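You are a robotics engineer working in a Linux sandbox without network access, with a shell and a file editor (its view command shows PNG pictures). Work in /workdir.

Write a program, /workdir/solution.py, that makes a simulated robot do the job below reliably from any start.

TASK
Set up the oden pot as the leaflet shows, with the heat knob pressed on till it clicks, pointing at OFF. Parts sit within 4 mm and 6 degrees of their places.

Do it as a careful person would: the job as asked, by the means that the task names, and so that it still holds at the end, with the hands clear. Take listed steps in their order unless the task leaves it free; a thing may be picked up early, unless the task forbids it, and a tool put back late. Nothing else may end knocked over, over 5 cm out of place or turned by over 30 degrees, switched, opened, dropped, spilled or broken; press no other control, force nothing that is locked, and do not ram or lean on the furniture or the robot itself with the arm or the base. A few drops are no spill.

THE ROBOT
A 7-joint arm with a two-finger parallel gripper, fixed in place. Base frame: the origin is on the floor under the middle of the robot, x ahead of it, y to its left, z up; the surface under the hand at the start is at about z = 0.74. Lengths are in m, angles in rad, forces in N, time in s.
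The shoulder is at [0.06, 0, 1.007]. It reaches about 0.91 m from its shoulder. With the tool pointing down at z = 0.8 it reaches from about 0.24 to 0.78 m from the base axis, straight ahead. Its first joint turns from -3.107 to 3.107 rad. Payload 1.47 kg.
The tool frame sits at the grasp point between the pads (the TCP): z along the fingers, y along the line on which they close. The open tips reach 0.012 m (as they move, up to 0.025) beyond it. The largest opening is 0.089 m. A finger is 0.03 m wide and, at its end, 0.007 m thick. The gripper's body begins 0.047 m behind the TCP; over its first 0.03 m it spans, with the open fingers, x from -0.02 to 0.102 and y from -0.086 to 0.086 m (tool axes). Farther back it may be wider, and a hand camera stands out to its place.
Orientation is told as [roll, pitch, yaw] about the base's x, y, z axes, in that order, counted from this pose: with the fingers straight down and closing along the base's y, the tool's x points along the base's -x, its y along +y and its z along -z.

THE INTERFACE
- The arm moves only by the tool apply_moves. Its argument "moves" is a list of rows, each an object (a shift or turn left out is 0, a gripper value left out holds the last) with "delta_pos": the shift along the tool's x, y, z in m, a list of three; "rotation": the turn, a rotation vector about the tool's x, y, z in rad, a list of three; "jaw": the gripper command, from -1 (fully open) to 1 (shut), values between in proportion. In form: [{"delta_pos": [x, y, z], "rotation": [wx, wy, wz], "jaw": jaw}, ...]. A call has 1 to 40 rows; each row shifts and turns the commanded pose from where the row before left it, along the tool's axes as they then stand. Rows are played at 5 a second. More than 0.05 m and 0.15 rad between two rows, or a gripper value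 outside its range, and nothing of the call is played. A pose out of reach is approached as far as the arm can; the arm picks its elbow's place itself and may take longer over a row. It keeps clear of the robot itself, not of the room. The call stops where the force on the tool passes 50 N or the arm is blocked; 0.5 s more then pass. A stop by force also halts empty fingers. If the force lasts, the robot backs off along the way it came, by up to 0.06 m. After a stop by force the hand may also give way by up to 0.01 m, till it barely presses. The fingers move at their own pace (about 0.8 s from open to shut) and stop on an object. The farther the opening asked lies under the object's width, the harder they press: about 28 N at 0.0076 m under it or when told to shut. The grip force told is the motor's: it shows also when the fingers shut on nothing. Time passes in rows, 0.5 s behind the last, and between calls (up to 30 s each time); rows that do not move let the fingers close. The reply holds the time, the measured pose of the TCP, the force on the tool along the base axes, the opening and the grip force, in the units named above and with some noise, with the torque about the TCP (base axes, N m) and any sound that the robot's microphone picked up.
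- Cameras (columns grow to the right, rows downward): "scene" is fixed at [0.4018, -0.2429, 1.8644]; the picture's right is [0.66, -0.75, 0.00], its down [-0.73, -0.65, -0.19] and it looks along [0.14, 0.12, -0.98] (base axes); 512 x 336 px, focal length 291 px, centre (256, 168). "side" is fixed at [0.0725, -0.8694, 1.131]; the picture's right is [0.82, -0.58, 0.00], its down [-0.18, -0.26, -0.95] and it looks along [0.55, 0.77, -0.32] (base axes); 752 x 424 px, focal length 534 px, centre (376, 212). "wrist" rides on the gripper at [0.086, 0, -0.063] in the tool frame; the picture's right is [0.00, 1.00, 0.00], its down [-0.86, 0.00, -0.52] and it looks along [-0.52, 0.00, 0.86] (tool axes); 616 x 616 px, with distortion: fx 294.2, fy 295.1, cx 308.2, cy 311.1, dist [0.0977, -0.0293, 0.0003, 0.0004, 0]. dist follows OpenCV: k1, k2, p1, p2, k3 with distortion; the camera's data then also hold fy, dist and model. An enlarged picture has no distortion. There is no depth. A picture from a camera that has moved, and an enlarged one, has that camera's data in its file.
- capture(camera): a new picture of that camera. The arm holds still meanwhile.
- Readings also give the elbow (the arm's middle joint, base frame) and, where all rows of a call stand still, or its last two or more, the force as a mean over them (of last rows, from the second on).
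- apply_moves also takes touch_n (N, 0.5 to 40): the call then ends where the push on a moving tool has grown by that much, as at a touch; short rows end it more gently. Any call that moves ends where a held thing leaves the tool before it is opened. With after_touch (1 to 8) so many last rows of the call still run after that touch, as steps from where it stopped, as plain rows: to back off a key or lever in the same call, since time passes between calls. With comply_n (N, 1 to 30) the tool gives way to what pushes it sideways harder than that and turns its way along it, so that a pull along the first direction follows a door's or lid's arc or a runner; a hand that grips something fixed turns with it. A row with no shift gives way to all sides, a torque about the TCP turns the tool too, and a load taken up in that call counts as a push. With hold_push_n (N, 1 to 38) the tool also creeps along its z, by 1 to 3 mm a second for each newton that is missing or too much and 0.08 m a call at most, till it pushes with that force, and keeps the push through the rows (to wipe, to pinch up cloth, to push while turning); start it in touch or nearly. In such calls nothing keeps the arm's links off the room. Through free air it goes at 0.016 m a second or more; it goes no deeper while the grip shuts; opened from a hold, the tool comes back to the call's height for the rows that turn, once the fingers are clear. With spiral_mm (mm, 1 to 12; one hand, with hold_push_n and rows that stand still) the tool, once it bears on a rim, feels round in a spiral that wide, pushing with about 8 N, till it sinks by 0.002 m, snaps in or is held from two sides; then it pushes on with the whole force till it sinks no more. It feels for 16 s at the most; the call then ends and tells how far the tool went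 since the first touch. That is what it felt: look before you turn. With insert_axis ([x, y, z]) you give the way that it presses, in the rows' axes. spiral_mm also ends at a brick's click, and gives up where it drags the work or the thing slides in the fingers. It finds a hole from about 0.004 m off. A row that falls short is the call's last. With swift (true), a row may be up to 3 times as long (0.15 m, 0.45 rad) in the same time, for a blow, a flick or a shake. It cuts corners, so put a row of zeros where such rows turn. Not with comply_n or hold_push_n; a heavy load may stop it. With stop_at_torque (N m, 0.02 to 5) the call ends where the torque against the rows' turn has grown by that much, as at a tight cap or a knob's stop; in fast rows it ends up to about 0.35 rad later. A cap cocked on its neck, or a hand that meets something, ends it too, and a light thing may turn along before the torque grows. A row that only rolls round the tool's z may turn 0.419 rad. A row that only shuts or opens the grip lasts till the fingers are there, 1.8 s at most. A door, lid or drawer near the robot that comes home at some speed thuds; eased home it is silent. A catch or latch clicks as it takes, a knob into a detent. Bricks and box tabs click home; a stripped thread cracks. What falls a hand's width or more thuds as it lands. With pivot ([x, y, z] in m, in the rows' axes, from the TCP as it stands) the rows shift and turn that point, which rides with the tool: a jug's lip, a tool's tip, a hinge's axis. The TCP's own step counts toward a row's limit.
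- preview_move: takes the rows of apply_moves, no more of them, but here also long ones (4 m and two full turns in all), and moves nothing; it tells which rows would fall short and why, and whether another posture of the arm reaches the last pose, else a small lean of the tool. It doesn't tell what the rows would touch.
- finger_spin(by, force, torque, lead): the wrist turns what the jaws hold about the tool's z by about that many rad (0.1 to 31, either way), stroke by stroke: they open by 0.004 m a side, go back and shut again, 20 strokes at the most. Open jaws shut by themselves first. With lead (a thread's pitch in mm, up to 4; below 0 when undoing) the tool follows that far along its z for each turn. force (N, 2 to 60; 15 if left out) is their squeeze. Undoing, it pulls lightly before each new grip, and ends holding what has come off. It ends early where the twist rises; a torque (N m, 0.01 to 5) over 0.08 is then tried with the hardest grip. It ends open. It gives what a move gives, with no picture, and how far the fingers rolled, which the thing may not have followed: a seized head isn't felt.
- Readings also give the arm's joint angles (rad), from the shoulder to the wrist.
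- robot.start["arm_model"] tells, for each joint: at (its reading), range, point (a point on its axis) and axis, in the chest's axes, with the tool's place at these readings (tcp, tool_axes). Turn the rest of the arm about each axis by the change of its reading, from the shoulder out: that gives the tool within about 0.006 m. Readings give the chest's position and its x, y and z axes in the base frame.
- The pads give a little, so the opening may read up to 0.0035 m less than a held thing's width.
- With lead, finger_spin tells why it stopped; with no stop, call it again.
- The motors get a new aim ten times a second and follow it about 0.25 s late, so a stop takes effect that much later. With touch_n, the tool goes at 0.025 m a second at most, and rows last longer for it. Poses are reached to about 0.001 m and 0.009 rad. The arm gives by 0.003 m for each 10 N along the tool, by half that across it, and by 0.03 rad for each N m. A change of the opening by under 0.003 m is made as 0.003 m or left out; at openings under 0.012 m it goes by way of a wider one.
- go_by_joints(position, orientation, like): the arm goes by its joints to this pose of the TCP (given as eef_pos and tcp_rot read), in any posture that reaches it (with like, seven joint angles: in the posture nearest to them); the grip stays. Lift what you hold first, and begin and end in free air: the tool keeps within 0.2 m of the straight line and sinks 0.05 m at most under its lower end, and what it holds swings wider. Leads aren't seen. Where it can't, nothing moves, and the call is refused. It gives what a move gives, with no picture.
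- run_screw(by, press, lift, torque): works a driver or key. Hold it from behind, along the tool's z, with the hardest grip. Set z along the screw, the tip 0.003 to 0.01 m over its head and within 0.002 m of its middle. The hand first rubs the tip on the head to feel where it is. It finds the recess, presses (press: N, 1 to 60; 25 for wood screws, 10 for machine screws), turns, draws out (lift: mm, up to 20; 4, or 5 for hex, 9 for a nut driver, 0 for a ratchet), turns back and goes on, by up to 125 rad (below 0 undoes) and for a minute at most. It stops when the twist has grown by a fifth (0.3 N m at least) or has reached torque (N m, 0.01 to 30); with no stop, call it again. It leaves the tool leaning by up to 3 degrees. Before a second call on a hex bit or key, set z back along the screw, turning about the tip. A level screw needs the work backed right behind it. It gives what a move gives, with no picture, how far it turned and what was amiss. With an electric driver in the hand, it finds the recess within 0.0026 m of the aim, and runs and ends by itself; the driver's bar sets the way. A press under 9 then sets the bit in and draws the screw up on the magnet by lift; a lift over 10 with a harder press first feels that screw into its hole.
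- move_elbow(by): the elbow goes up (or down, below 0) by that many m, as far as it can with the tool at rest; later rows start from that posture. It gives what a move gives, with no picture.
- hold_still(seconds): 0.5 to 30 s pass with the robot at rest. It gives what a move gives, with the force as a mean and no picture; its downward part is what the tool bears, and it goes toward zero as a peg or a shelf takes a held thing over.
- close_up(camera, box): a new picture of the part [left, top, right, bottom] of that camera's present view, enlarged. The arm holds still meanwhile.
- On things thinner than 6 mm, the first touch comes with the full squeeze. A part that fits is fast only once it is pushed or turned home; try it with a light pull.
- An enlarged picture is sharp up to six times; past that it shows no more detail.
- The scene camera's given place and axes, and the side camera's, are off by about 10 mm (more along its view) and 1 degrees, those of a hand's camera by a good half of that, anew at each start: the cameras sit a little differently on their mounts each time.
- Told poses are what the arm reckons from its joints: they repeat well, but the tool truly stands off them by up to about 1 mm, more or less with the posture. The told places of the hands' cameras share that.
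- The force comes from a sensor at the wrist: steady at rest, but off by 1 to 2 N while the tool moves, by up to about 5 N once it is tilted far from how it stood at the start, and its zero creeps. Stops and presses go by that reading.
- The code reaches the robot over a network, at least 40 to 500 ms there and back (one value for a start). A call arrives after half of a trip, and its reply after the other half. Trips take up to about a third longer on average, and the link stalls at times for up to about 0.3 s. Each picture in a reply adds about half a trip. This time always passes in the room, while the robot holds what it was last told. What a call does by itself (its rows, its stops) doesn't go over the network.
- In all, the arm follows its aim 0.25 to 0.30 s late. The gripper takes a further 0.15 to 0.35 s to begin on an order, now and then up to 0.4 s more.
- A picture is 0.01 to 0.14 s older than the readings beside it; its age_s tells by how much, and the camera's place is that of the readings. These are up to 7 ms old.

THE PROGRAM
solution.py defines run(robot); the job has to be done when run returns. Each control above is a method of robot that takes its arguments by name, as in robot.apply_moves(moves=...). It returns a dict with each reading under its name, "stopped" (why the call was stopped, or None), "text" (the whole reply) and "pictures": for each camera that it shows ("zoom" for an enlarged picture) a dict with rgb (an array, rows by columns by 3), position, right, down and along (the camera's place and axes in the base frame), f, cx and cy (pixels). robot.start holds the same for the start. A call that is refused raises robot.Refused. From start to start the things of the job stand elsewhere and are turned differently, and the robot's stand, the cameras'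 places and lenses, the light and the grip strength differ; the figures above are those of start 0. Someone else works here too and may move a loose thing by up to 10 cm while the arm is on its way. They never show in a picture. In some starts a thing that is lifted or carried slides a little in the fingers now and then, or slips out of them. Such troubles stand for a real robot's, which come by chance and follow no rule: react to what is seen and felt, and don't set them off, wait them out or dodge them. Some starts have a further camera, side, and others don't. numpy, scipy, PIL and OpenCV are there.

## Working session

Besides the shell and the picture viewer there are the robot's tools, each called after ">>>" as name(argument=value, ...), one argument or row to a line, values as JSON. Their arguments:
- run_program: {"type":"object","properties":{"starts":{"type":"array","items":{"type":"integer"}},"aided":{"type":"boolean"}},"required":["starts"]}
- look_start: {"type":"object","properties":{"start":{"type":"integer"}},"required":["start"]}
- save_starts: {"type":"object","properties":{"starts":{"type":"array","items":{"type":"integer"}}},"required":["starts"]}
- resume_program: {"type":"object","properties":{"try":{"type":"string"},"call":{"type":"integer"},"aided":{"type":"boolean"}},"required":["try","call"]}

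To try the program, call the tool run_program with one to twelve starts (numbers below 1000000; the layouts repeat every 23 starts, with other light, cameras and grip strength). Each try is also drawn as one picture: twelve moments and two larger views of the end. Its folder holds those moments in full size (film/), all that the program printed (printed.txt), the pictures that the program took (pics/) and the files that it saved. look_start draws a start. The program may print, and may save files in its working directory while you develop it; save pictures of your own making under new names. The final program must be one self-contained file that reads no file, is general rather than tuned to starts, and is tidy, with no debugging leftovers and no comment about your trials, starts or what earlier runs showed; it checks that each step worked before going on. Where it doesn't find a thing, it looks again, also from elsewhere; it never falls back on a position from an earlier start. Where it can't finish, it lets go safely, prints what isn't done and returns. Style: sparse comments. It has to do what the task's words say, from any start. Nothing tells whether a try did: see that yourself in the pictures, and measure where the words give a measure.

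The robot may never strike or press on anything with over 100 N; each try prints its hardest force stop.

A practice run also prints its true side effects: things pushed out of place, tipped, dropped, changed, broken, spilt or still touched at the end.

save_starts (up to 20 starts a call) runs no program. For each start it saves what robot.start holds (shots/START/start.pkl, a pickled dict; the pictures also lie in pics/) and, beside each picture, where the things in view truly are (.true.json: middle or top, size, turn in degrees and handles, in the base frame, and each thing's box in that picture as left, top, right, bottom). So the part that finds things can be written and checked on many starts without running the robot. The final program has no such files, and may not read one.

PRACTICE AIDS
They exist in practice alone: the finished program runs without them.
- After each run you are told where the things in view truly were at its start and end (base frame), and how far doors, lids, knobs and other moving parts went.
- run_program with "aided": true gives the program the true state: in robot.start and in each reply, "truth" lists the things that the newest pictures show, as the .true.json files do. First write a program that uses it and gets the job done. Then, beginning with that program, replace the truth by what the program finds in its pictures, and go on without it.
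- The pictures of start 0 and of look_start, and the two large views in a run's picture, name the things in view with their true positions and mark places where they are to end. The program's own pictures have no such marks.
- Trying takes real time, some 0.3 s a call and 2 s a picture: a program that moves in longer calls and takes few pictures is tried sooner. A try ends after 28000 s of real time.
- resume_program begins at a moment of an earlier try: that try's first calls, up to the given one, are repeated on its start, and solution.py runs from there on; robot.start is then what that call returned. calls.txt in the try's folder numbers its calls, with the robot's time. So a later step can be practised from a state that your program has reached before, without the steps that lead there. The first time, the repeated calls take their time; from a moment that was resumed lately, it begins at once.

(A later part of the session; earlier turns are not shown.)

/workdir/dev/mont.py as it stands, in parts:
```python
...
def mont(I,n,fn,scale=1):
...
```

>>> run_program(
  starts=[307,308,309,310,311,312,313,314,315,316,317,318],
)

```text
start 307: the program ran to its end; ended at 927 s after 591 calls; force stops 0; side effects: none; picture: runs/048_start307/film.png
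truly, at the start (base frame, m): oden heater middle [0.531, -0.038, 0.781], turned -160.0 degrees; inner pan middle [0.455, 0.245, 0.775], turned 8.0 degrees; long divider middle [0.737, 0.215, 0.778], turned -90.0 degrees; short divider middle [0.665, 0.214, 0.778], turned -90.0 degrees; short divider middle [0.701, 0.214, 0.778], turned -90.0 degrees; tofu basket middle [0.591, -0.468, 0.768], turned -145.0 degrees; pierced lid middle [0.534, -0.33, 0.758], turned 112.0 degrees; plain lid middle [0.808, -0.394, 0.758], turned 100.0 degrees; sake warmer middle [0.696, -0.228, 0.802], turned 6.0 degrees; mustard pot middle [0.699, -0.531, 0.767], turned -82.0 degrees; heat knob middle [0.349, -0.397, 0.75], turned 73.0 degrees; divider stand middle [0.699, 0.214, 0.752], turned -90.0 degrees
truly, at the end (base frame, m): oden heater middle [0.531, -0.038, 0.781], turned -160.0 degrees; inner pan middle [0.56, -0.028, 0.799], turned 20.0 degrees; long divider middle [0.56, -0.029, 0.796], turned -160.0 degrees; short divider middle [0.594, -0.016, 0.796], turned 110.0 degrees; short divider middle [0.526, -0.042, 0.796], turned 110.0 degrees; tofu basket middle [0.479, -0.016, 0.796], turned -160.0 degrees; pierced lid middle [0.614, -0.01, 0.847], turned -160.0 degrees; plain lid middle [0.507, -0.046, 0.847], turned -160.0 degrees; sake warmer middle [0.642, -0.042, 0.83], turned 12.0 degrees; mustard pot middle [0.434, -0.117, 0.837], turned -28.0 degrees; heat knob middle [0.404, -0.036, 0.821], turned -160.0 degrees
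tofu basket, to be tried again: it slipped out of the fingers
pierced lid, to be tried again: it slipped out of the fingers

start 308: the program ran to its end; ended at 922 s after 559 calls; force stops 0; side effects: none; picture: runs/048_start308/film.png
truly, at the start (base frame, m): oden heater middle [0.428, 0.055, 0.781], turned 172.0 degrees; inner pan middle [0.397, 0.31, 0.775], turned 168.0 degrees; long divider middle [0.715, 0.244, 0.778], turned -81.0 degrees; short divider middle [0.644, 0.233, 0.778], turned -81.0 degrees; short divider middle [0.679, 0.238, 0.778], turned -81.0 degrees; tofu basket middle [0.789, -0.384, 0.768], turned -58.0 degrees; pierced lid middle [0.435, -0.229, 0.758], turned -174.0 degrees; plain lid middle [0.664, -0.174, 0.758], turned -167.0 degrees; sake warmer middle [0.675, 0.015, 0.802], turned 104.0 degrees; mustard pot middle [0.669, -0.528, 0.767], turned -157.0 degrees; heat knob middle [0.436, -0.423, 0.75], turned -141.0 degrees
truly, at the end (base frame, m): oden heater middle [0.428, 0.055, 0.781], turned 172.0 degrees; inner pan middle [0.461, 0.051, 0.799], turned 172.0 degrees; long divider middle [0.461, 0.051, 0.796], turned 172.0 degrees; short divider middle [0.497, 0.046, 0.796], turned -97.0 degrees; short divider middle [0.425, 0.056, 0.796], turned -98.0 degrees; tofu basket middle [0.393, 0.1, 0.796], turned -6.0 degrees; pierced lid middle [0.515, 0.044, 0.847], turned 173.0 degrees; plain lid middle [0.404, 0.059, 0.847], turned 172.0 degrees; sake warmer middle [0.525, 0.003, 0.83], turned 102.0 degrees; mustard pot middle [0.305, 0.028, 0.837], turned -137.0 degrees; heat knob middle [0.317, 0.115, 0.821], turned 172.0 degrees
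tofu basket, to be tried again: it slipped out of the fingers

start 309: the program ran to its end; ended at 801 s after 433 calls; force stops 0; side effects: none; picture: runs/048_start309/film.png
truly, at the start (base frame, m): oden heater middle [0.507, -0.098, 0.781], turned -87.0 degrees; inner pan middle [0.492, 0.233, 0.775], turned -143.0 degrees; long divider middle [0.751, 0.211, 0.778], turned -76.0 degrees; short divider middle [0.681, 0.194, 0.778], turned -76.0 degrees; short divider middle [0.716, 0.202, 0.778], turned -76.0 degrees; tofu basket middle [0.368, -0.536, 0.768], turned 144.0 degrees; pierced lid middle [0.392, -0.354, 0.758], turned -109.0 degrees; plain lid middle [0.717, -0.382, 0.758], turned -84.0 degrees; sake warmer middle [0.747, 0.023, 0.802], turned 86.0 degrees; mustard pot middle [0.559, -0.472, 0.767], turned -23.0 degrees; heat knob middle [0.494, -0.558, 0.75], turned 171.0 degrees
truly, at the end (base frame, m): oden heater middle [0.507, -0.098, 0.781], turned -87.0 degrees; inner pan middle [0.505, -0.067, 0.799], turned 92.0 degrees; long divider middle [0.505, -0.067, 0.796], turned 92.0 degrees; short divider middle [0.504, -0.031, 0.796], turned -178.0 degrees; short divider middle [0.506, -0.103, 0.796], turned -178.0 degrees; tofu basket middle [0.469, -0.142, 0.796], turned 92.0 degrees; pierced lid middle [0.503, -0.012, 0.847], turned -88.0 degrees; plain lid middle [0.507, -0.124, 0.847], turned -87.0 degrees; sake warmer middle [0.542, 0.007, 0.83], turned 81.0 degrees; mustard pot middle [0.555, -0.215, 0.837], turned -39.0 degrees; heat knob middle [0.468, -0.219, 0.821], turned -86.0 degrees

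start 310: the program ran to its end; ended at 726 s after 514 calls; force stops 0; side effects: none; picture: runs/048_start310/film.png
truly, at the start (base frame, m): oden heater middle [0.496, -0.081, 0.781], turned -170.0 degrees; inner pan middle [0.475, 0.184, 0.775], turned -17.0 degrees; long divider middle [0.728, 0.191, 0.778], turned -100.0 degrees; short divider middle [0.657, 0.204, 0.778], turned -100.0 degrees; short divider middle [0.692, 0.197, 0.778], turned -100.0 degrees; tofu basket middle [0.756, -0.242, 0.768], turned 16.0 degrees; pierced lid middle [0.501, -0.358, 0.758], turned -29.0 degrees; plain lid middle [0.734, -0.467, 0.758], turned -6.0 degrees; sake warmer middle [0.333, -0.259, 0.802], turned 150.0 degrees; mustard pot middle [0.483, -0.577, 0.767], turned 101.0 degrees; heat knob middle [0.434, -0.507, 0.75], turned 149.0 degrees
truly, at the end (base frame, m): oden heater middle [0.496, -0.081, 0.781], turned -170.0 degrees; inner pan middle [0.526, -0.075, 0.799], turned 10.0 degrees; long divider middle [0.526, -0.075, 0.796], turned -170.0 degrees; short divider middle [0.562, -0.069, 0.796], turned 100.0 degrees; short divider middle [0.49, -0.082, 0.796], turned 100.0 degrees; tofu basket middle [0.448, -0.049, 0.796], turned 10.0 degrees; pierced lid middle [0.582, -0.065, 0.847], turned -170.0 degrees; plain lid middle [0.472, -0.085, 0.847], turned 10.0 degrees; sake warmer middle [0.605, -0.102, 0.83], turned -179.0 degrees; mustard pot middle [0.386, -0.143, 0.837], turned 132.0 degrees; heat knob middle [0.371, -0.057, 0.821], turned -170.0 degrees

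start 311: the program ran to its end; ended at 794 s after 480 calls; force stops 0; side effects: none; picture: runs/048_start311/film.png
truly, at the start (base frame, m): oden heater middle [0.474, -0.054, 0.781], turned 26.0 degrees; inner pan middle [0.491, 0.268, 0.775], turned -89.0 degrees; long divider middle [0.75, 0.211, 0.778], turned -113.0 degrees; short divider middle [0.683, 0.239, 0.778], turned -113.0 degrees; short divider middle [0.716, 0.225, 0.778], turned -113.0 degrees; tofu basket middle [0.806, -0.438, 0.768], turned -36.0 degrees; pierced lid middle [0.385, -0.33, 0.758], turned -57.0 degrees; plain lid middle [0.65, -0.348, 0.758], turned -1.0 degrees; sake warmer middle [0.703, -0.115, 0.802], turned -106.0 degrees; mustard pot middle [0.769, -0.261, 0.767], turned 149.0 degrees; heat knob middle [0.474, -0.475, 0.75], turned -150.0 degrees
truly, at the end (base frame, m): oden heater middle [0.474, -0.054, 0.781], turned 26.0 degrees; inner pan middle [0.445, -0.067, 0.799], turned -154.0 degrees; long divider middle [0.446, -0.067, 0.796], turned -153.0 degrees; short divider middle [0.478, -0.051, 0.796], turned 116.0 degrees; tofu basket middle [0.528, -0.071, 0.796], turned 26.0 degrees; pierced lid middle [0.395, -0.092, 0.847], turned 26.0 degrees; plain lid middle [0.495, -0.043, 0.847], turned 26.0 degrees; sake warmer middle [0.363, -0.065, 0.83], turned -128.0 degrees; mustard pot middle [0.563, 0.036, 0.837], turned 165.0 degrees; heat knob middle [0.6, -0.043, 0.821], turned 26.0 degrees
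pierced lid, to be tried again: it slipped out of the fingers
plain lid, to be tried again: it slipped out of the fingers

start 312: the program ran to its end; ended at 573 s after 387 calls; force stops 0; side effects: none; picture: runs/048_start312/film.png
truly, at the start (base frame, m): oden heater middle [0.505, -0.01, 0.781], turned -92.0 degrees; inner pan middle [0.477, 0.35, 0.775], turned -141.0 degrees; long divider middle [0.763, 0.177, 0.778], turned -98.0 degrees; short divider middle [0.691, 0.188, 0.778], turned -98.0 degrees; short divider middle [0.727, 0.182, 0.778], turned -98.0 degrees; tofu basket middle [0.551, -0.249, 0.768], turned 127.0 degrees; pierced lid middle [0.353, -0.374, 0.758], turned 143.0 degrees; plain lid middle [0.709, -0.307, 0.758], turned -107.0 degrees; sake warmer middle [0.705, -0.046, 0.802], turned -65.0 degrees; mustard pot middle [0.537, -0.447, 0.767], turned 28.0 degrees; heat knob middle [0.615, -0.52, 0.75], turned 57.0 degrees; divider stand middle [0.725, 0.183, 0.752], turned -98.0 degrees
truly, at the end (base frame, m): oden heater middle [0.505, -0.01, 0.781], turned -92.0 degrees; inner pan middle [0.506, 0.022, 0.799], turned -92.0 degrees; long divider middle [0.506, 0.022, 0.796], turned -92.0 degrees; short divider middle [0.508, 0.057, 0.796], turned 178.0 degrees; short divider middle [0.505, -0.015, 0.796], turned 178.0 degrees; tofu basket middle [0.464, -0.05, 0.796], turned 88.0 degrees; pierced lid middle [0.507, 0.078, 0.847], turned -92.0 degrees; plain lid middle [0.505, -0.033, 0.847], turned -92.0 degrees; sake warmer middle [0.548, 0.094, 0.83], turned -46.0 degrees; mustard pot middle [0.544, -0.13, 0.837], turned 9.0 degrees; heat knob middle [0.457, -0.127, 0.821], turned -92.0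 degrees; divider stand middle [0.726, 0.183, 0.752], turned -98.0 degrees

start 313: the program ran to its end; ended at 753 s after 483 calls; force stops 0; side effects: none; picture: runs/048_start313/film.png
truly, at the start (base frame, m): oden heater middle [0.467, 0.07, 0.781], turned -178.0 degrees; inner pan middle [0.413, 0.362, 0.775], turned 112.0 degrees; long divider middle [0.655, 0.315, 0.778], turned -98.0 degrees; short divider middle [0.584, 0.326, 0.778], turned -98.0 degrees; short divider middle [0.619, 0.32, 0.778], turned -98.0 degrees; tofu basket middle [0.448, -0.344, 0.768], turned 117.0 degrees; pierced lid middle [0.444, -0.17, 0.758], turned 69.0 degrees; plain lid middle [0.731, -0.194, 0.758], turned -90.0 degrees; sake warmer middle [0.75, 0.218, 0.802], turned -98.0 degrees; mustard pot middle [0.69, -0.37, 0.767], turned 140.0 degrees; heat knob middle [0.561, -0.326, 0.75], turned 57.0 degrees
truly, at the end (base frame, m): oden heater middle [0.467, 0.07, 0.781], turned -178.0 degrees; inner pan middle [0.498, 0.071, 0.799], turned 2.0 degrees; long divider middle [0.498, 0.071, 0.796], turned -178.0 degrees; short divider middle [0.534, 0.073, 0.796], turned -88.0 degrees; short divider middle [0.462, 0.07, 0.796], turned -88.0 degrees; tofu basket middle [0.424, 0.109, 0.796], turned -178.0 degrees; pierced lid middle [0.554, 0.073, 0.847], turned -178.0 degrees; plain lid middle [0.442, 0.07, 0.847], turned 2.0 degrees; sake warmer middle [0.571, 0.035, 0.83], turned -122.0 degrees; mustard pot middle [0.35, 0.024, 0.837], turned 143.0 degrees; heat knob middle [0.347, 0.112, 0.821], turned -178.0 degrees; divider stand middle [0.617, 0.321, 0.752], turned -98.0 degrees
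plain lid, to be tried again: it slipped out of the fingers
plain lid, to be tried again: it slipped out of the fingers

start 314: the program ran to its end; ended at 804 s after 463 calls; force stops 0; side effects: none; picture: runs/048_start314/film.png
truly, at the start (base frame, m): oden heater middle [0.459, 0.102, 0.781], turned 161.0 degrees; inner pan middle [0.383, 0.415, 0.775], turned -68.0 degrees; long divider middle [0.628, 0.417, 0.778], turned -92.0 degrees; short divider middle [0.556, 0.419, 0.778], turned -92.0 degrees; short divider middle [0.592, 0.418, 0.778], turned -92.0 degrees; tofu basket middle [0.669, -0.373, 0.768], turned 164.0 degrees; pierced lid middle [0.456, -0.166, 0.758], turned 38.0 degrees; plain lid middle [0.67, -0.209, 0.758], turned 2.0 degrees; sake warmer middle [0.798, -0.168, 0.802], turned 72.0 degrees; mustard pot middle [0.758, -0.386, 0.767], turned 1.0 degrees; heat knob middle [0.482, -0.333, 0.75], turned -165.0 degrees; divider stand middle [0.59, 0.418, 0.752], turned -92.0 degrees
truly, at the end (base frame, m): oden heater middle [0.459, 0.102, 0.781], turned 161.0 degrees; inner pan middle [0.488, 0.092, 0.799], turned 161.0 degrees; long divider middle [0.488, 0.092, 0.796], turned 160.0 degrees; short divider middle [0.522, 0.079, 0.796], turned -110.0 degrees; short divider middle [0.455, 0.104, 0.796], turned -109.0 degrees; tofu basket middle [0.433, 0.154, 0.796], turned 161.0 degrees; pierced lid middle [0.541, 0.074, 0.847], turned 161.0 degrees; plain lid middle [0.436, 0.111, 0.847], turned -19.0 degrees; sake warmer middle [0.543, 0.031, 0.83], turned 86.0 degrees; mustard pot middle [0.332, 0.102, 0.837], turned 149.0 degrees; heat knob middle [0.362, 0.184, 0.821], turned 161.0 degrees

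start 315: the program ran to its end; ended at 627 s after 412 calls; force stops 0; side effects: none; picture: runs/048_start315/film.png
truly, at the start (base frame, m): oden heater middle [0.487, -0.079, 0.781], turned 20.0 degrees; inner pan middle [0.465, 0.318, 0.775], turned -175.0 degrees; long divider middle [0.766, 0.186, 0.778], turned -83.0 degrees; short divider middle [0.695, 0.177, 0.778], turned -83.0 degrees; short divider middle [0.731, 0.181, 0.778], turned -83.0 degrees; tofu basket middle [0.452, -0.464, 0.768], turned 55.0 degrees; pierced lid middle [0.412, -0.33, 0.758], turned -91.0 degrees; plain lid middle [0.652, -0.347, 0.758], turned 88.0 degrees; sake warmer middle [0.715, -0.226, 0.802], turned 167.0 degrees; mustard pot middle [0.802, -0.349, 0.767], turned 56.0 degrees; heat knob middle [0.556, -0.446, 0.75], turned -148.0 degrees
truly, at the end (base frame, m): oden heater middle [0.487, -0.079, 0.781], turned 20.0 degrees; inner pan middle [0.459, -0.09, 0.799], turned -159.0 degrees; long divider middle [0.459, -0.09, 0.796], turned -159.0 degrees; short divider middle [0.425, -0.104, 0.796], turned 111.0 degrees; short divider middle [0.493, -0.077, 0.796], turned 111.0 degrees; tofu basket middle [0.54, -0.103, 0.796], turned -159.0 degrees; pierced lid middle [0.406, -0.109, 0.847], turned 20.0 degrees; plain lid middle [0.51, -0.07, 0.847], turned -160.0 degrees; sake warmer middle [0.377, -0.08, 0.83], turned 161.0 degrees; mustard pot middle [0.586, 0.0, 0.837], turned 96.0 degrees; heat knob middle [0.615, -0.081, 0.821], turned 21.0 degrees

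start 316: the program ran to its end; ended at 1054 s after 637 calls; force stops 0; side effects: none; picture: runs/048_start316/film.png
truly, at the start (base frame, m): oden heater middle [0.539, 0.024, 0.781], turned -170.0 degrees; inner pan middle [0.407, 0.355, 0.775], turned 79.0 degrees; long divider middle [0.725, 0.29, 0.778], turned -75.0 degrees; short divider middle [0.656, 0.271, 0.778], turned -75.0 degrees; short divider middle [0.691, 0.28, 0.778], turned -75.0 degrees; tofu basket middle [0.678, -0.506, 0.768], turned -157.0 degrees; pierced lid middle [0.341, -0.259, 0.758], turned 96.0 degrees; plain lid middle [0.656, -0.281, 0.758], turned 9.0 degrees; sake warmer middle [0.709, -0.141, 0.802], turned -81.0 degrees; mustard pot middle [0.509, -0.429, 0.767], turned 141.0 degrees; heat knob middle [0.327, -0.384, 0.75], turned 75.0 degrees
truly, at the end (base frame, m): oden heater middle [0.539, 0.024, 0.781], turned -170.0 degrees; inner pan middle [0.57, 0.03, 0.799], turned 11.0 degrees; long divider middle [0.571, 0.03, 0.796], turned -169.0 degrees; short divider middle [0.607, 0.036, 0.796], turned -79.0 degrees; short divider middle [0.535, 0.023, 0.796], turned 100.0 degrees; tofu basket middle [0.492, 0.056, 0.796], turned -169.0 degrees; pierced lid middle [0.626, 0.04, 0.847], turned -169.0 degrees; plain lid middle [0.515, 0.02, 0.847], turned 10.0 degrees; sake warmer middle [0.649, 0.004, 0.83], turned -69.0 degrees; mustard pot middle [0.431, -0.038, 0.837], turned -163.0 degrees; heat knob middle [0.414, 0.047, 0.821], turned -170.0 degrees
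heat knob, to be tried again: it slipped out of the fingers
short divider, to be tried again: it slipped out of the fingers
tofu basket, to be tried again: it slipped out of the fingers
tofu basket, to be tried again: it slipped out of the fingers
pierced lid, to be tried again: it slipped out of the fingers

start 317: the program ran to its end; ended at 961 s after 547 calls; force stops 0; side effects: none; picture: runs/048_start317/film.png
truly, at the start (base frame, m): oden heater middle [0.521, -0.135, 0.781], turned -89.0 degrees; inner pan middle [0.381, 0.223, 0.775], turned -137.0 degrees; long divider middle [0.755, 0.029, 0.778], turned -108.0 degrees; short divider middle [0.686, 0.051, 0.778], turned -108.0 degrees; short divider middle [0.72, 0.04, 0.778], turned -108.0 degrees; tofu basket middle [0.564, -0.647, 0.768], turned 52.0 degrees; pierced lid middle [0.39, -0.418, 0.758], turned 39.0 degrees; plain lid middle [0.78, -0.437, 0.758], turned -78.0 degrees; sake warmer middle [0.695, -0.199, 0.802], turned 127.0 degrees; mustard pot middle [0.648, -0.576, 0.767], turned -176.0 degrees; heat knob middle [0.531, -0.494, 0.75], turned 17.0 degrees
truly, at the end (base frame, m): oden heater middle [0.521, -0.135, 0.781], turned -89.0 degrees; inner pan middle [0.521, -0.102, 0.799], turned 91.0 degrees; long divider middle [0.521, -0.102, 0.796], turned 91.0 degrees; short divider middle [0.521, -0.066, 0.796], turned -179.0 degrees; short divider middle [0.522, -0.138, 0.796], turned -179.0 degrees; tofu basket middle [0.483, -0.177, 0.796], turned 91.0 degrees; pierced lid middle [0.52, -0.047, 0.847], turned -89.0 degrees; plain lid middle [0.521, -0.159, 0.847], turned -89.0 degrees; sake warmer middle [0.56, -0.03, 0.83], turned 151.0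 degrees; mustard pot middle [0.564, -0.253, 0.837], turned 180.0 degrees; heat knob middle [0.477, -0.254, 0.821], turned -90.0 degrees; divider stand middle [0.718, 0.041, 0.752], turned -108.0 degrees

start 318: the program ran to its end; ended at 684 s after 455 calls; force stops 0; side effects: none; picture: runs/048_start318/film.png
truly, at the start (base frame, m): oden heater middle [0.422, 0.094, 0.781], turned -140.0 degrees; inner pan middle [0.416, 0.428, 0.775], turned -126.0 degrees; long divider middle [0.742, 0.23, 0.778], turned -111.0 degrees; short divider middle [0.675, 0.256, 0.778], turned -111.0 degrees; short divider middle [0.709, 0.243, 0.778], turned -111.0 degrees; tofu basket middle [0.678, -0.044, 0.768], turned 157.0 degrees; pierced lid middle [0.439, -0.264, 0.758], turned -42.0 degrees; plain lid middle [0.636, -0.213, 0.758], turned 10.0 degrees; sake warmer middle [0.683, 0.068, 0.802], turned -161.0 degrees; mustard pot middle [0.758, -0.37, 0.767], turned -97.0 degrees; heat knob middle [0.625, -0.369, 0.75], turned 20.0 degrees
truly, at the end (base frame, m): oden heater middle [0.422, 0.094, 0.781], turned -140.0 degrees; inner pan middle [0.445, 0.114, 0.799], turned -140.0 degrees; long divider middle [0.445, 0.114, 0.796], turned -140.0 degrees; short divider middle [0.473, 0.137, 0.796], turned 130.0 degrees; short divider middle [0.417, 0.091, 0.796], turned 130.0 degrees; tofu basket middle [0.365, 0.099, 0.796], turned -140.0 degrees; pierced lid middle [0.489, 0.149, 0.847], turned -140.0 degrees; plain lid middle [0.403, 0.078, 0.847], turned 39.0 degrees; sake warmer middle [0.528, 0.129, 0.83], turned -142.0 degrees; mustard pot middle [0.358, -0.014, 0.837], turned 169.0 degrees; heat knob middle [0.302, 0.053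, 0.821], turned -140.0 degrees
```

```bash
cd /workdir/dev; cat > ends.py <<'E'
import sys,numpy as np
# per line: start, then x y yaw (mm, deg) for heater pan long short short basket pierced plain warmer mustard knob ('-' = not listed)
G=[('pan',[(-31,0)],180,0),('long',[(-31,0)],180,0),('short',[(5.2,0),(-67.2,0)],180,90),('short',[(5.2,0),(-67.2,0)],180,90),('basket',[(41.3,-39.4)],180,0),('pierced',[(-87.3,0)],360,0),('plain',[(25.3,0)],180,0),('warmer',[(-103.6,39.3)],0,0),('mustard',[(119,42)],0,0),('knob',[(119,-45)],360,0)]
for l in sys.stdin:
    if not l.strip(): continue
    s,*p=[x.split() for x in l.split(',')]; H=np.array(p[0],float); a=np.radians(H[2]); R=np.array([[np.cos(a),np.sin(a)],[-np.sin(a),np.cos(a)]]); out=[]; ys=[]
    assert len(p)==11,s
    for (n,gs,per,off),q in zip(G,p[1:]):
        if q==['-']: out.append((-1,n)); continue
        q=np.array(q,float); xy=R@(q[:2]-H[:2]); out.append((round(float(min(np.hypot(*(xy-g)) for g in gs)),1),n))
        if per: ys.append((abs((q[2]-H[2]-off+per/2)%per-per/2),n))
    print(s[0],'OK ' if max(out)[0]<=4 and max(ys)[0]<=6 else 'BAD',sorted(out)[::-1][:3],'yaw',float(max(ys)[0]),max(ys)[1],'unlisted' if min(out)[0]<0 else '')
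E
python ends.py <<'E'
307,531 -38 -160,560 -28 20,560 -29 -160,594 -16 110,526 -42 110,479 -16 -160,614 -10 -160,507 -46 -160,642 -42,434 -117,404 -36 -160
308,428 55 172,461 51 172,461 51 172,497 46 -97,425 56 -98,393 100 -6,515 44 173,404 59 172,525 3,305 28,317 115 172
309,507 -98 -87,505 -67 92,505 -67 92,504 -31 -178,506 -103 -178,469 -142 92,503 -12 -88,507 -124 -87,542 7,555 -215,468 -219 -86
310,496 -81 -170,526 -75 10,526 -75 -170,562 -69 100,490 -82 100,448 -49 10,582 -65 -170,472 -85 10,605 -102,386 -143,371 -57 -170
311,474 -54 26,445 -67 -154,446 -67 -153,478 -51 116,-,528 -71 26,395 -92 26,495 -43 26,363 -65,563 36,600 -43 26
312,505 -10 -92,506 22 -92,506 22 -92,508 57 178,505 -15 178,464 -50 88,507 78 -92,505 -33 -92,548 94,544 -130,457 -127 -92
313,467 70 -178,498 71 2,498 71 -178,534 73 -88,462 70 -88,424 109 -178,554 73 -178,442 70 2,571 35,350 24,347 112 -178
314,459 102 161,488 92 161,488 92 160,522 79 -110,455 104 -109,433 154 161,541 74 161,436 111 -19,543 31,332 102,362 184 161
315,487 -79 20,459 -90 -159,459 -90 -159,425 -104 111,493 -77 111,540 -103 -159,406 -109 20,510 -70 -160,377 -80,586 0,615 -81 21
316,539 24 -170,570 30 11,571 30 -169,607 36 -79,535 23 100,492 56 -169,626 40 -169,515 20 10,649 4,431 -38,414 47 -170
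317,521 -135 -89,521 -102 91,521 -102 91,521 -66 -179,522 -138 -179,483 -177 91,520 -47 -89,521 -159 -89,560 -30,564 -253,477 -254 -90
318,422 94 -140,445 114 -140,445 114 -140,473 137 130,417 91 130,365 99 -140,489 149 -140,403 78 39,528 129,358 -14,302 53 -140
E
ls /workdir/runs/048_start311/pics | wc -l; ls /workdir/runs/048_start311/film
```

```text
307 OK  [(2.5, 'warmer'), (2.2, 'short'), (2.1, 'pierced')] yaw 0.0 short 
308 OK  [(2.5, 'short'), (2.3, 'pan'), (2.3, 'long')] yaw 2.0 basket 
309 OK  [(1.5, 'plain'), (1.3, 'warmer'), (1.3, 'short')] yaw 1.0 short 
310 OK  [(1.0, 'plain'), (0.9, 'short'), (0.8, 'pierced')] yaw 0.0 short 
311 OK  [(1.7, 'plain'), (1.3, 'pan'), (1.1, 'warmer')] yaw 1.0 long unlisted
312 OK  [(2.4, 'plain'), (1.8, 'warmer'), (1.3, 'pierced')] yaw 0.0 short 
313 OK  [(1.3, 'knob'), (1.1, 'warmer'), (1.1, 'basket')] yaw 0.0 short 
314 OK  [(1.3, 'mustard'), (1.3, 'basket'), (1.2, 'warmer')] yaw 1.0 short 
315 OK  [(2.6, 'warmer'), (2.3, 'short'), (1.9, 'mustard')] yaw 1.0 short 
316 OK  [(1.9, 'short'), (1.9, 'mustard'), (1.6, 'long')] yaw 1.0 short 
317 OK  [(2.4, 'short'), (2.2, 'short'), (2.1, 'pan')] yaw 1.0 knob 
318 OK  [(2.0, 'warmer'), (1.4, 'basket'), (1.1, 'short')] yaw 1.0 plain 
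246
00_0s.png
01_39s.png
02_91s.png
03_127s.png
04_162s.png
05_209s.png
06_277s.png
07_344s.png
08_428s.png
09_532s.png
10_662s.png
11_794s.png
```

View /workdir/runs/048_start311/film.png

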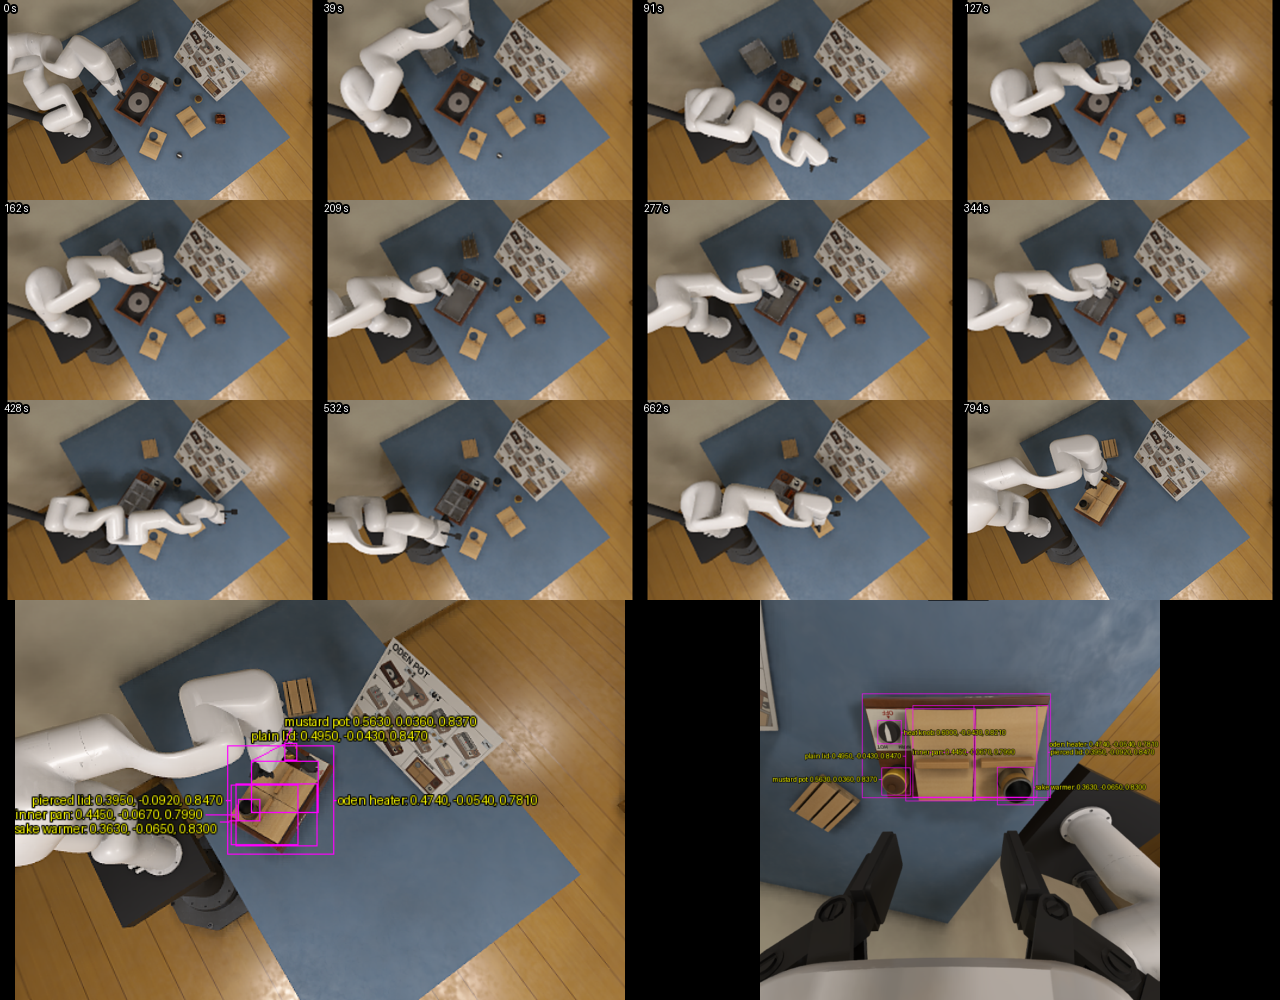

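```bash
cd /workdir/runs/048_start311; grep -n "close_up" calls.txt | awk '{print $1,$2}' | tr '\n' ';' | cut -c1-900; echo; ls pics/*zoom.png | sort -t/ -k2 -n | tr '\n' ' ' | sed 's/pics\///g; s/_zoom.png//g'; sed -n 1,12p /workdir/dev/mont.py
```

```text
16:16 35.7;20:20 40.1;24:24 44.5;29:29 49.5;34:34 54.7;38:38 59.1;43:43 93.6;47:47 99.6;71:71 145.6;72:72 146.0;87:87 166.5;88:88 166.9;93:93 173.2;120:120 218.0;121:121 218.4;136:136 241.1;137:137 241.4;141:141 246.9;145:145 250.0;175:175 301.1;176:176 301.9;181:181 308.1;185:185 311.7;210:210 358.8;211:211 359.6;216:216 365.6;220:220 368.8;243:243 412.7;244:244 413.5;249:249 419.7;274:274 458.2;301:301 500.9;302:302 501.7;306:306 506.5;334:334 560.1;338:338 565.3;362:362 603.0;363:363 603.9;367:367 609.0;393:393 663.6;397:397 668.8;422:422 706.8;423:423 707.9;428:428 713.6;450:450 749.0;451:451 749.9;455:455 755.3;479:479 793.2;480:480 794.0;

019 024 029 035 041 045 051 056 085 086 103 104 110 140 141 158 159 164 168 201 202 207 212 239 240 246 250 275 276 281 308 336 337 342 371 376 401 402 406 434 438 464 465 470 493 494 498 523 524 import cv2,numpy as np,sys
def mont(I,n,fn,scale=1):
    h=max(i.shape[0] for i in I); w=max(i.shape[1] for i in I)
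    J=[]
    for i in I:
        c=np.zeros((h,w,3),np.uint8); c[:i.shape[0],:i.shape[1]]=i; J.append(c)
    while len(J)%n: J.append(J[0]*0)
    M=np.vstack([np.hstack(J[i:i+n]) for i in range(0,len(J),n)])
    if scale!=1: M=cv2.resize(M,None,fx=scale,fy=scale,interpolation=cv2.INTER_AREA)
    cv2.imwrite(fn,M)
if __name__=='__main__':
    I=[]
```

```bash
cd /workdir/runs/048_start311; python - <<'E'
import cv2,sys
sys.path.insert(0,'/workdir/dev')
from mont import mont
mont([cv2.resize(cv2.imread('pics/%s_zoom.png'%n),(480,480),interpolation=cv2.INTER_AREA) for n in ('336','401','523')],3,'/workdir/dev/a311.png')
E
```

```text
(no output)
```

View /workdir/dev/a311.png

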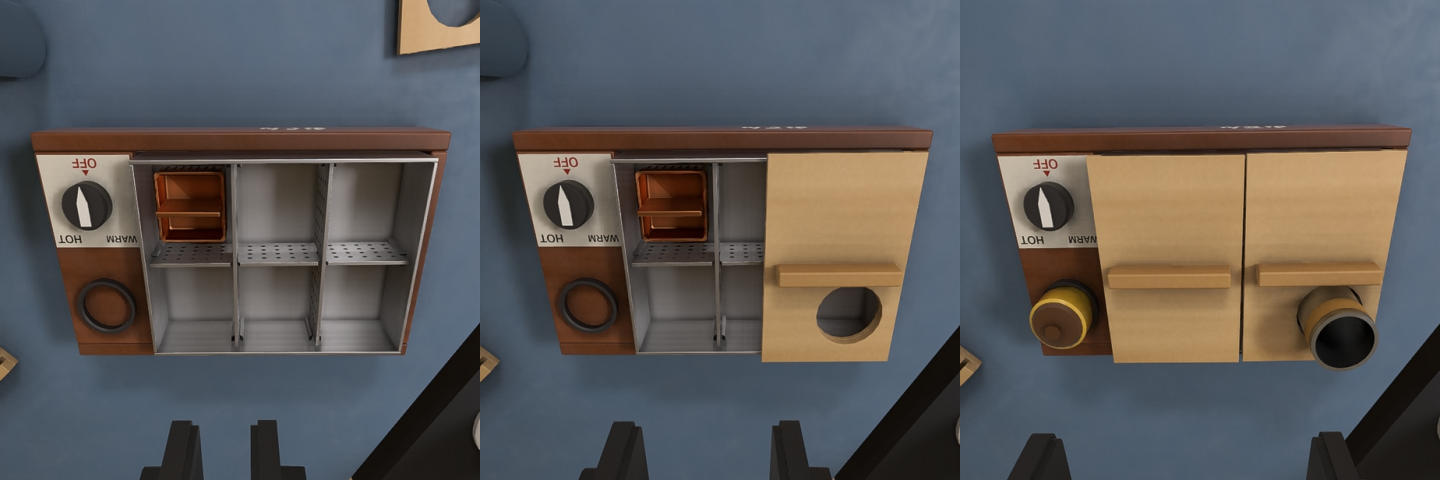

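```bash
cd /workdir; awk 'length>128 {print NR": "$0}' solution.py; python -m pyflakes solution.py 2>&1 | head; grep -n "#" solution.py | grep -v "^[0-9]*:# ---" | cut -c1-150
```

```text
258:         edges.append(stroke((x + 2.2 * end, 1.5 * side, 28), (x + 2.2 * end, 1.5 * side, 5 + 0.82 * mouth), (0, side, 0), (0, side, 0), 3))
275:     board, middle = dots(product((-49, 20, 49), (-76, -40, 0, 40, 76)), 12), dots(ring(9 / MM, 0, -16.3 / MM, 39.3 / MM, 5)[:, :2], 10)
278:     paint = {'wood': board, 'cool': middle} if pierced else {'wood': np.vstack([board, middle, middle * np.r_[-1, -1, np.ones(11)]])}
287:               [outline(oblong(84.2, 154.2, -80, -10, 70.3) / MM, UP, 3), circle(66, 24.7, x=-31, count=80), circle(19.8, 24.7, x=-31),
299:             [circle(15.6, 19.2, (1, 0.3)), circle(17, 0, (1, 0), (0, -1)), flank(17, 17, 0, 11, 3), circle(4, 0, (0, -1), (0, -1), count=16),
306:            {'grey': dots(product((-100, -35, 35, 100), (-70, 0, 70)), 66)}, PI, [Grip(0, y, PI / 2, 48, 3, 25) for y in (78.6, -78.6)])
310: RACK = Kind('loaded stand', STAND.solids + [box(-kind.radius / MM, kind.radius / MM, y - 1.5, y + 1.5, 10, 66) for kind, y in SLOTS],
316:               {'copper': np.vstack([dots(product((-20, 20), repeat=2), z) for z in (6, 25)] + [dots([(-18, 0), (0, 0), (18, 0)], 48)])}, PI,
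318:                *[Grip(0, 0, across, floor, 56, 84, 0.3, 0.5, side) for across in (0, PI / 2) for floor, side in ((8, 0), (32, PI))]],
323:               [circle(24.5, 125, (1, 0)), circle(21.5, 125), circle(24.9, 118, (1, 0), (1, 0)), circle(24.9, 100, (1, 0), (1, 0)),
339:     solids = [Solid(apply(T, solid.first), apply(T, solid.second)) for T, thing in zip(places, things) for solid in thing.kind.solids]
360:         return np.any([(local @ solid.planes[:, :3].T + solid.planes[:, 3] < margin).all(1) for solid in self.kind.solids], axis=0)
597:         merit = ((middle >= left) & (middle > right)) * middle / (middle + 1) * np.exp(-(steps / reach) ** 2) * (abs(steps) <= reach)
724:         tilts = np.arange(5) / 10 if not rough else [0.0] if pinch else np.arange(-16, 17) / 10 if fallen else np.arange(11) / 10
776:         return 0.03 * abs(joints[6]) ** 3 + 4 * max(joints[3] - 2.7, 0) + 0.3 * (self.roomy.gap(apply(tool, self.fingers[grip])) < 0.001)
807:                 shoves = (self.shove(thing, outline, middle + offset * aside, shift, flat) for offset, flat in product((0, 0.01, -0.01), flats))
840:     return sum(unit(push.shift) @ unit(old.shift) > 0.9 and np.linalg.norm((push.first - old.first)[:3, 3]) < 0.015 for old in past) > 1
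912:         return matrices, x, y, column, row, depth, seen & (depth < self.depth[row // self.COARSE, column // self.COARSE] + 0.004)
916:         *_, column, row, _, seen = self.locate(np.c_[spots, np.tile(dots([(0, 0)], 0)[0, 3:], (len(spots), 1))], np.eye(4)[None])
939:     return np.concatenate([sum(0.5 * clue.colour_score(kind, part) + clue.edge_score(kind, part, slack, count) for clue in clues)
1094:     wide[0].mount += np.clip(np.median([finger_offset(view) for view in wide]), -0.0015, 0.0015) * np.array([-1.6, 0, 0, 0, 5.3, 0])
1171:             first, last = [state if state[2] >= height else to_polar(arm.within_reach(from_polar(np.r_[state[:2], height, state[3:]])))
1194:         options = product((0, 0.05, 0.1, 0.16, 0.24), (0, 0.1, -0.1, 0.2, -0.2, 0.3, 0.45, 0.6, 0.75, 0.9), (1, 0.5, 0), (0, 0.25))
1268:             steps = [[x, y * MM, 0.01, roll, 0, 0] for x in np.arange(-0.04, 0.041, 0.004) for _, y in SLOTS for roll in (-0.07, 0, 0.07)]
1276:         near = (thing.last @ kind.middle)[:2, 3] + RANDOM.normal(size=(160000, 2)) * RANDOM.choice([0.03, 0.07, 0.14], (160000, 1))
1374:             found = match(joined(pot), scatter(HEATER, self.heater.pose, 0.108, 0.012), views[:1], self.around(*pot), self.shade, step=0.012)
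1407:         found = match(kind, pose @ kind.middle @ shakes @ inverse(kind.middle), views[1::2], others, self.shade, FREE, 0.004, 12)
1516:         return np.linalg.norm(error[:2, 3]) < slack and abs(error[2, 3]) < 0.003 and tilt_of(error) < 0.08 and abs(yaw_of(error)) < twist
1547:                 part.placed = self.refit(part, views) > 0.3 and self.in_place(part, 0.0024 if latest or part is self.pierced else 0.0033)
1591:             costs = 4 * np.linalg.norm(tools[:, :3, 3] - grasp.tool[:3, 3], axis=1) - (tools[:, :3, :3] * grasp.tool[:3, :3]).sum((1, 2)) / 4
1593:                 if verdicts.get(number, True) and planner.strain(tools[number], grasp.grip) is not None and easy(number, candidates[number]):
1620:         pushes.sort(key=lambda push: np.linalg.norm(spots - (pose @ thing.kind.middle)[:3, 3] - push.shift, axis=1).min(initial=1)
1645:         near = [part for part in self.around(thing, *self.dividers) if part in self.pending() and distance(part) < part.kind.height + 0.02]
1666:             arm.line(shifted(arm.aim, *(push.last - push.first)[:3, 3]), pace=0.005, **{'hold_push_n': 4} if push.drag else {'touch_n': 10})
1738:             fits = [(*fit(thing.kind, shifted(before, z=-drop), [view], [], freedom, before, (0.003, 0.002, 0.0012, 0.0008, 0.0005)), drop)
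python3.13: No module named pyflakes
163:# An edge point is a row: place, direction, the normals of its two faces, and 1 if it only shows as a contour.
218:# across: the closing line's angle, None on round things; floor: lowest height for the fingertips;
219:# slack: how far the closing line may be off, so that the thing turns into line; rough: a cost, on grips that
220:# only serve to set it down elsewhere; side: the roll about x after which this is a grip from above.
224:# Bounds on warmth, greenness and brightness, counted from the table's colour.
697:# hold: the thing's pose in the tool's frame; sag: how much lower than that it may hang.
1093:    # This swings the line of sight onto the fingers, about a point as far off as the heater was.
1101:THREE_SIDES = ((-1.5, 0.5, 0.0), (0.0, 0.2, 0.7), (1.5, 0.5, 0.0))  # heading, slant and lean
1124:    # ---- moving
1206:    # ---- looking
1419:            # One divider may have been taken for another.
1477:HUNG = (PAN, LONG, SHORT, BASKET)  # the camera cannot tell how far these have slid in the fingers
1483:    # ---- places
1496:            # The pan has some play. Parts follow it fully where they fit closely, and else half way.
1586:                # Laid down by a quarter turn about the closing line, with its top along x.
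1598:    # ---- handling
1707:            # A flat plate is taken with the fingertips just over what it lies on.
1732:            # Once it has slid, the pan's weight pries the fingers apart; their opening tells how far it leans.
1756:            # The pan may hide all of the heater.
1808:                # One side rests on something; pressing would turn the thing in the fingers, or drag what is under it.
1874:    # ---- the knob
1904:    # ---- the steps
1911:                # What fell or caught may have shifted the parts that were already in.
```

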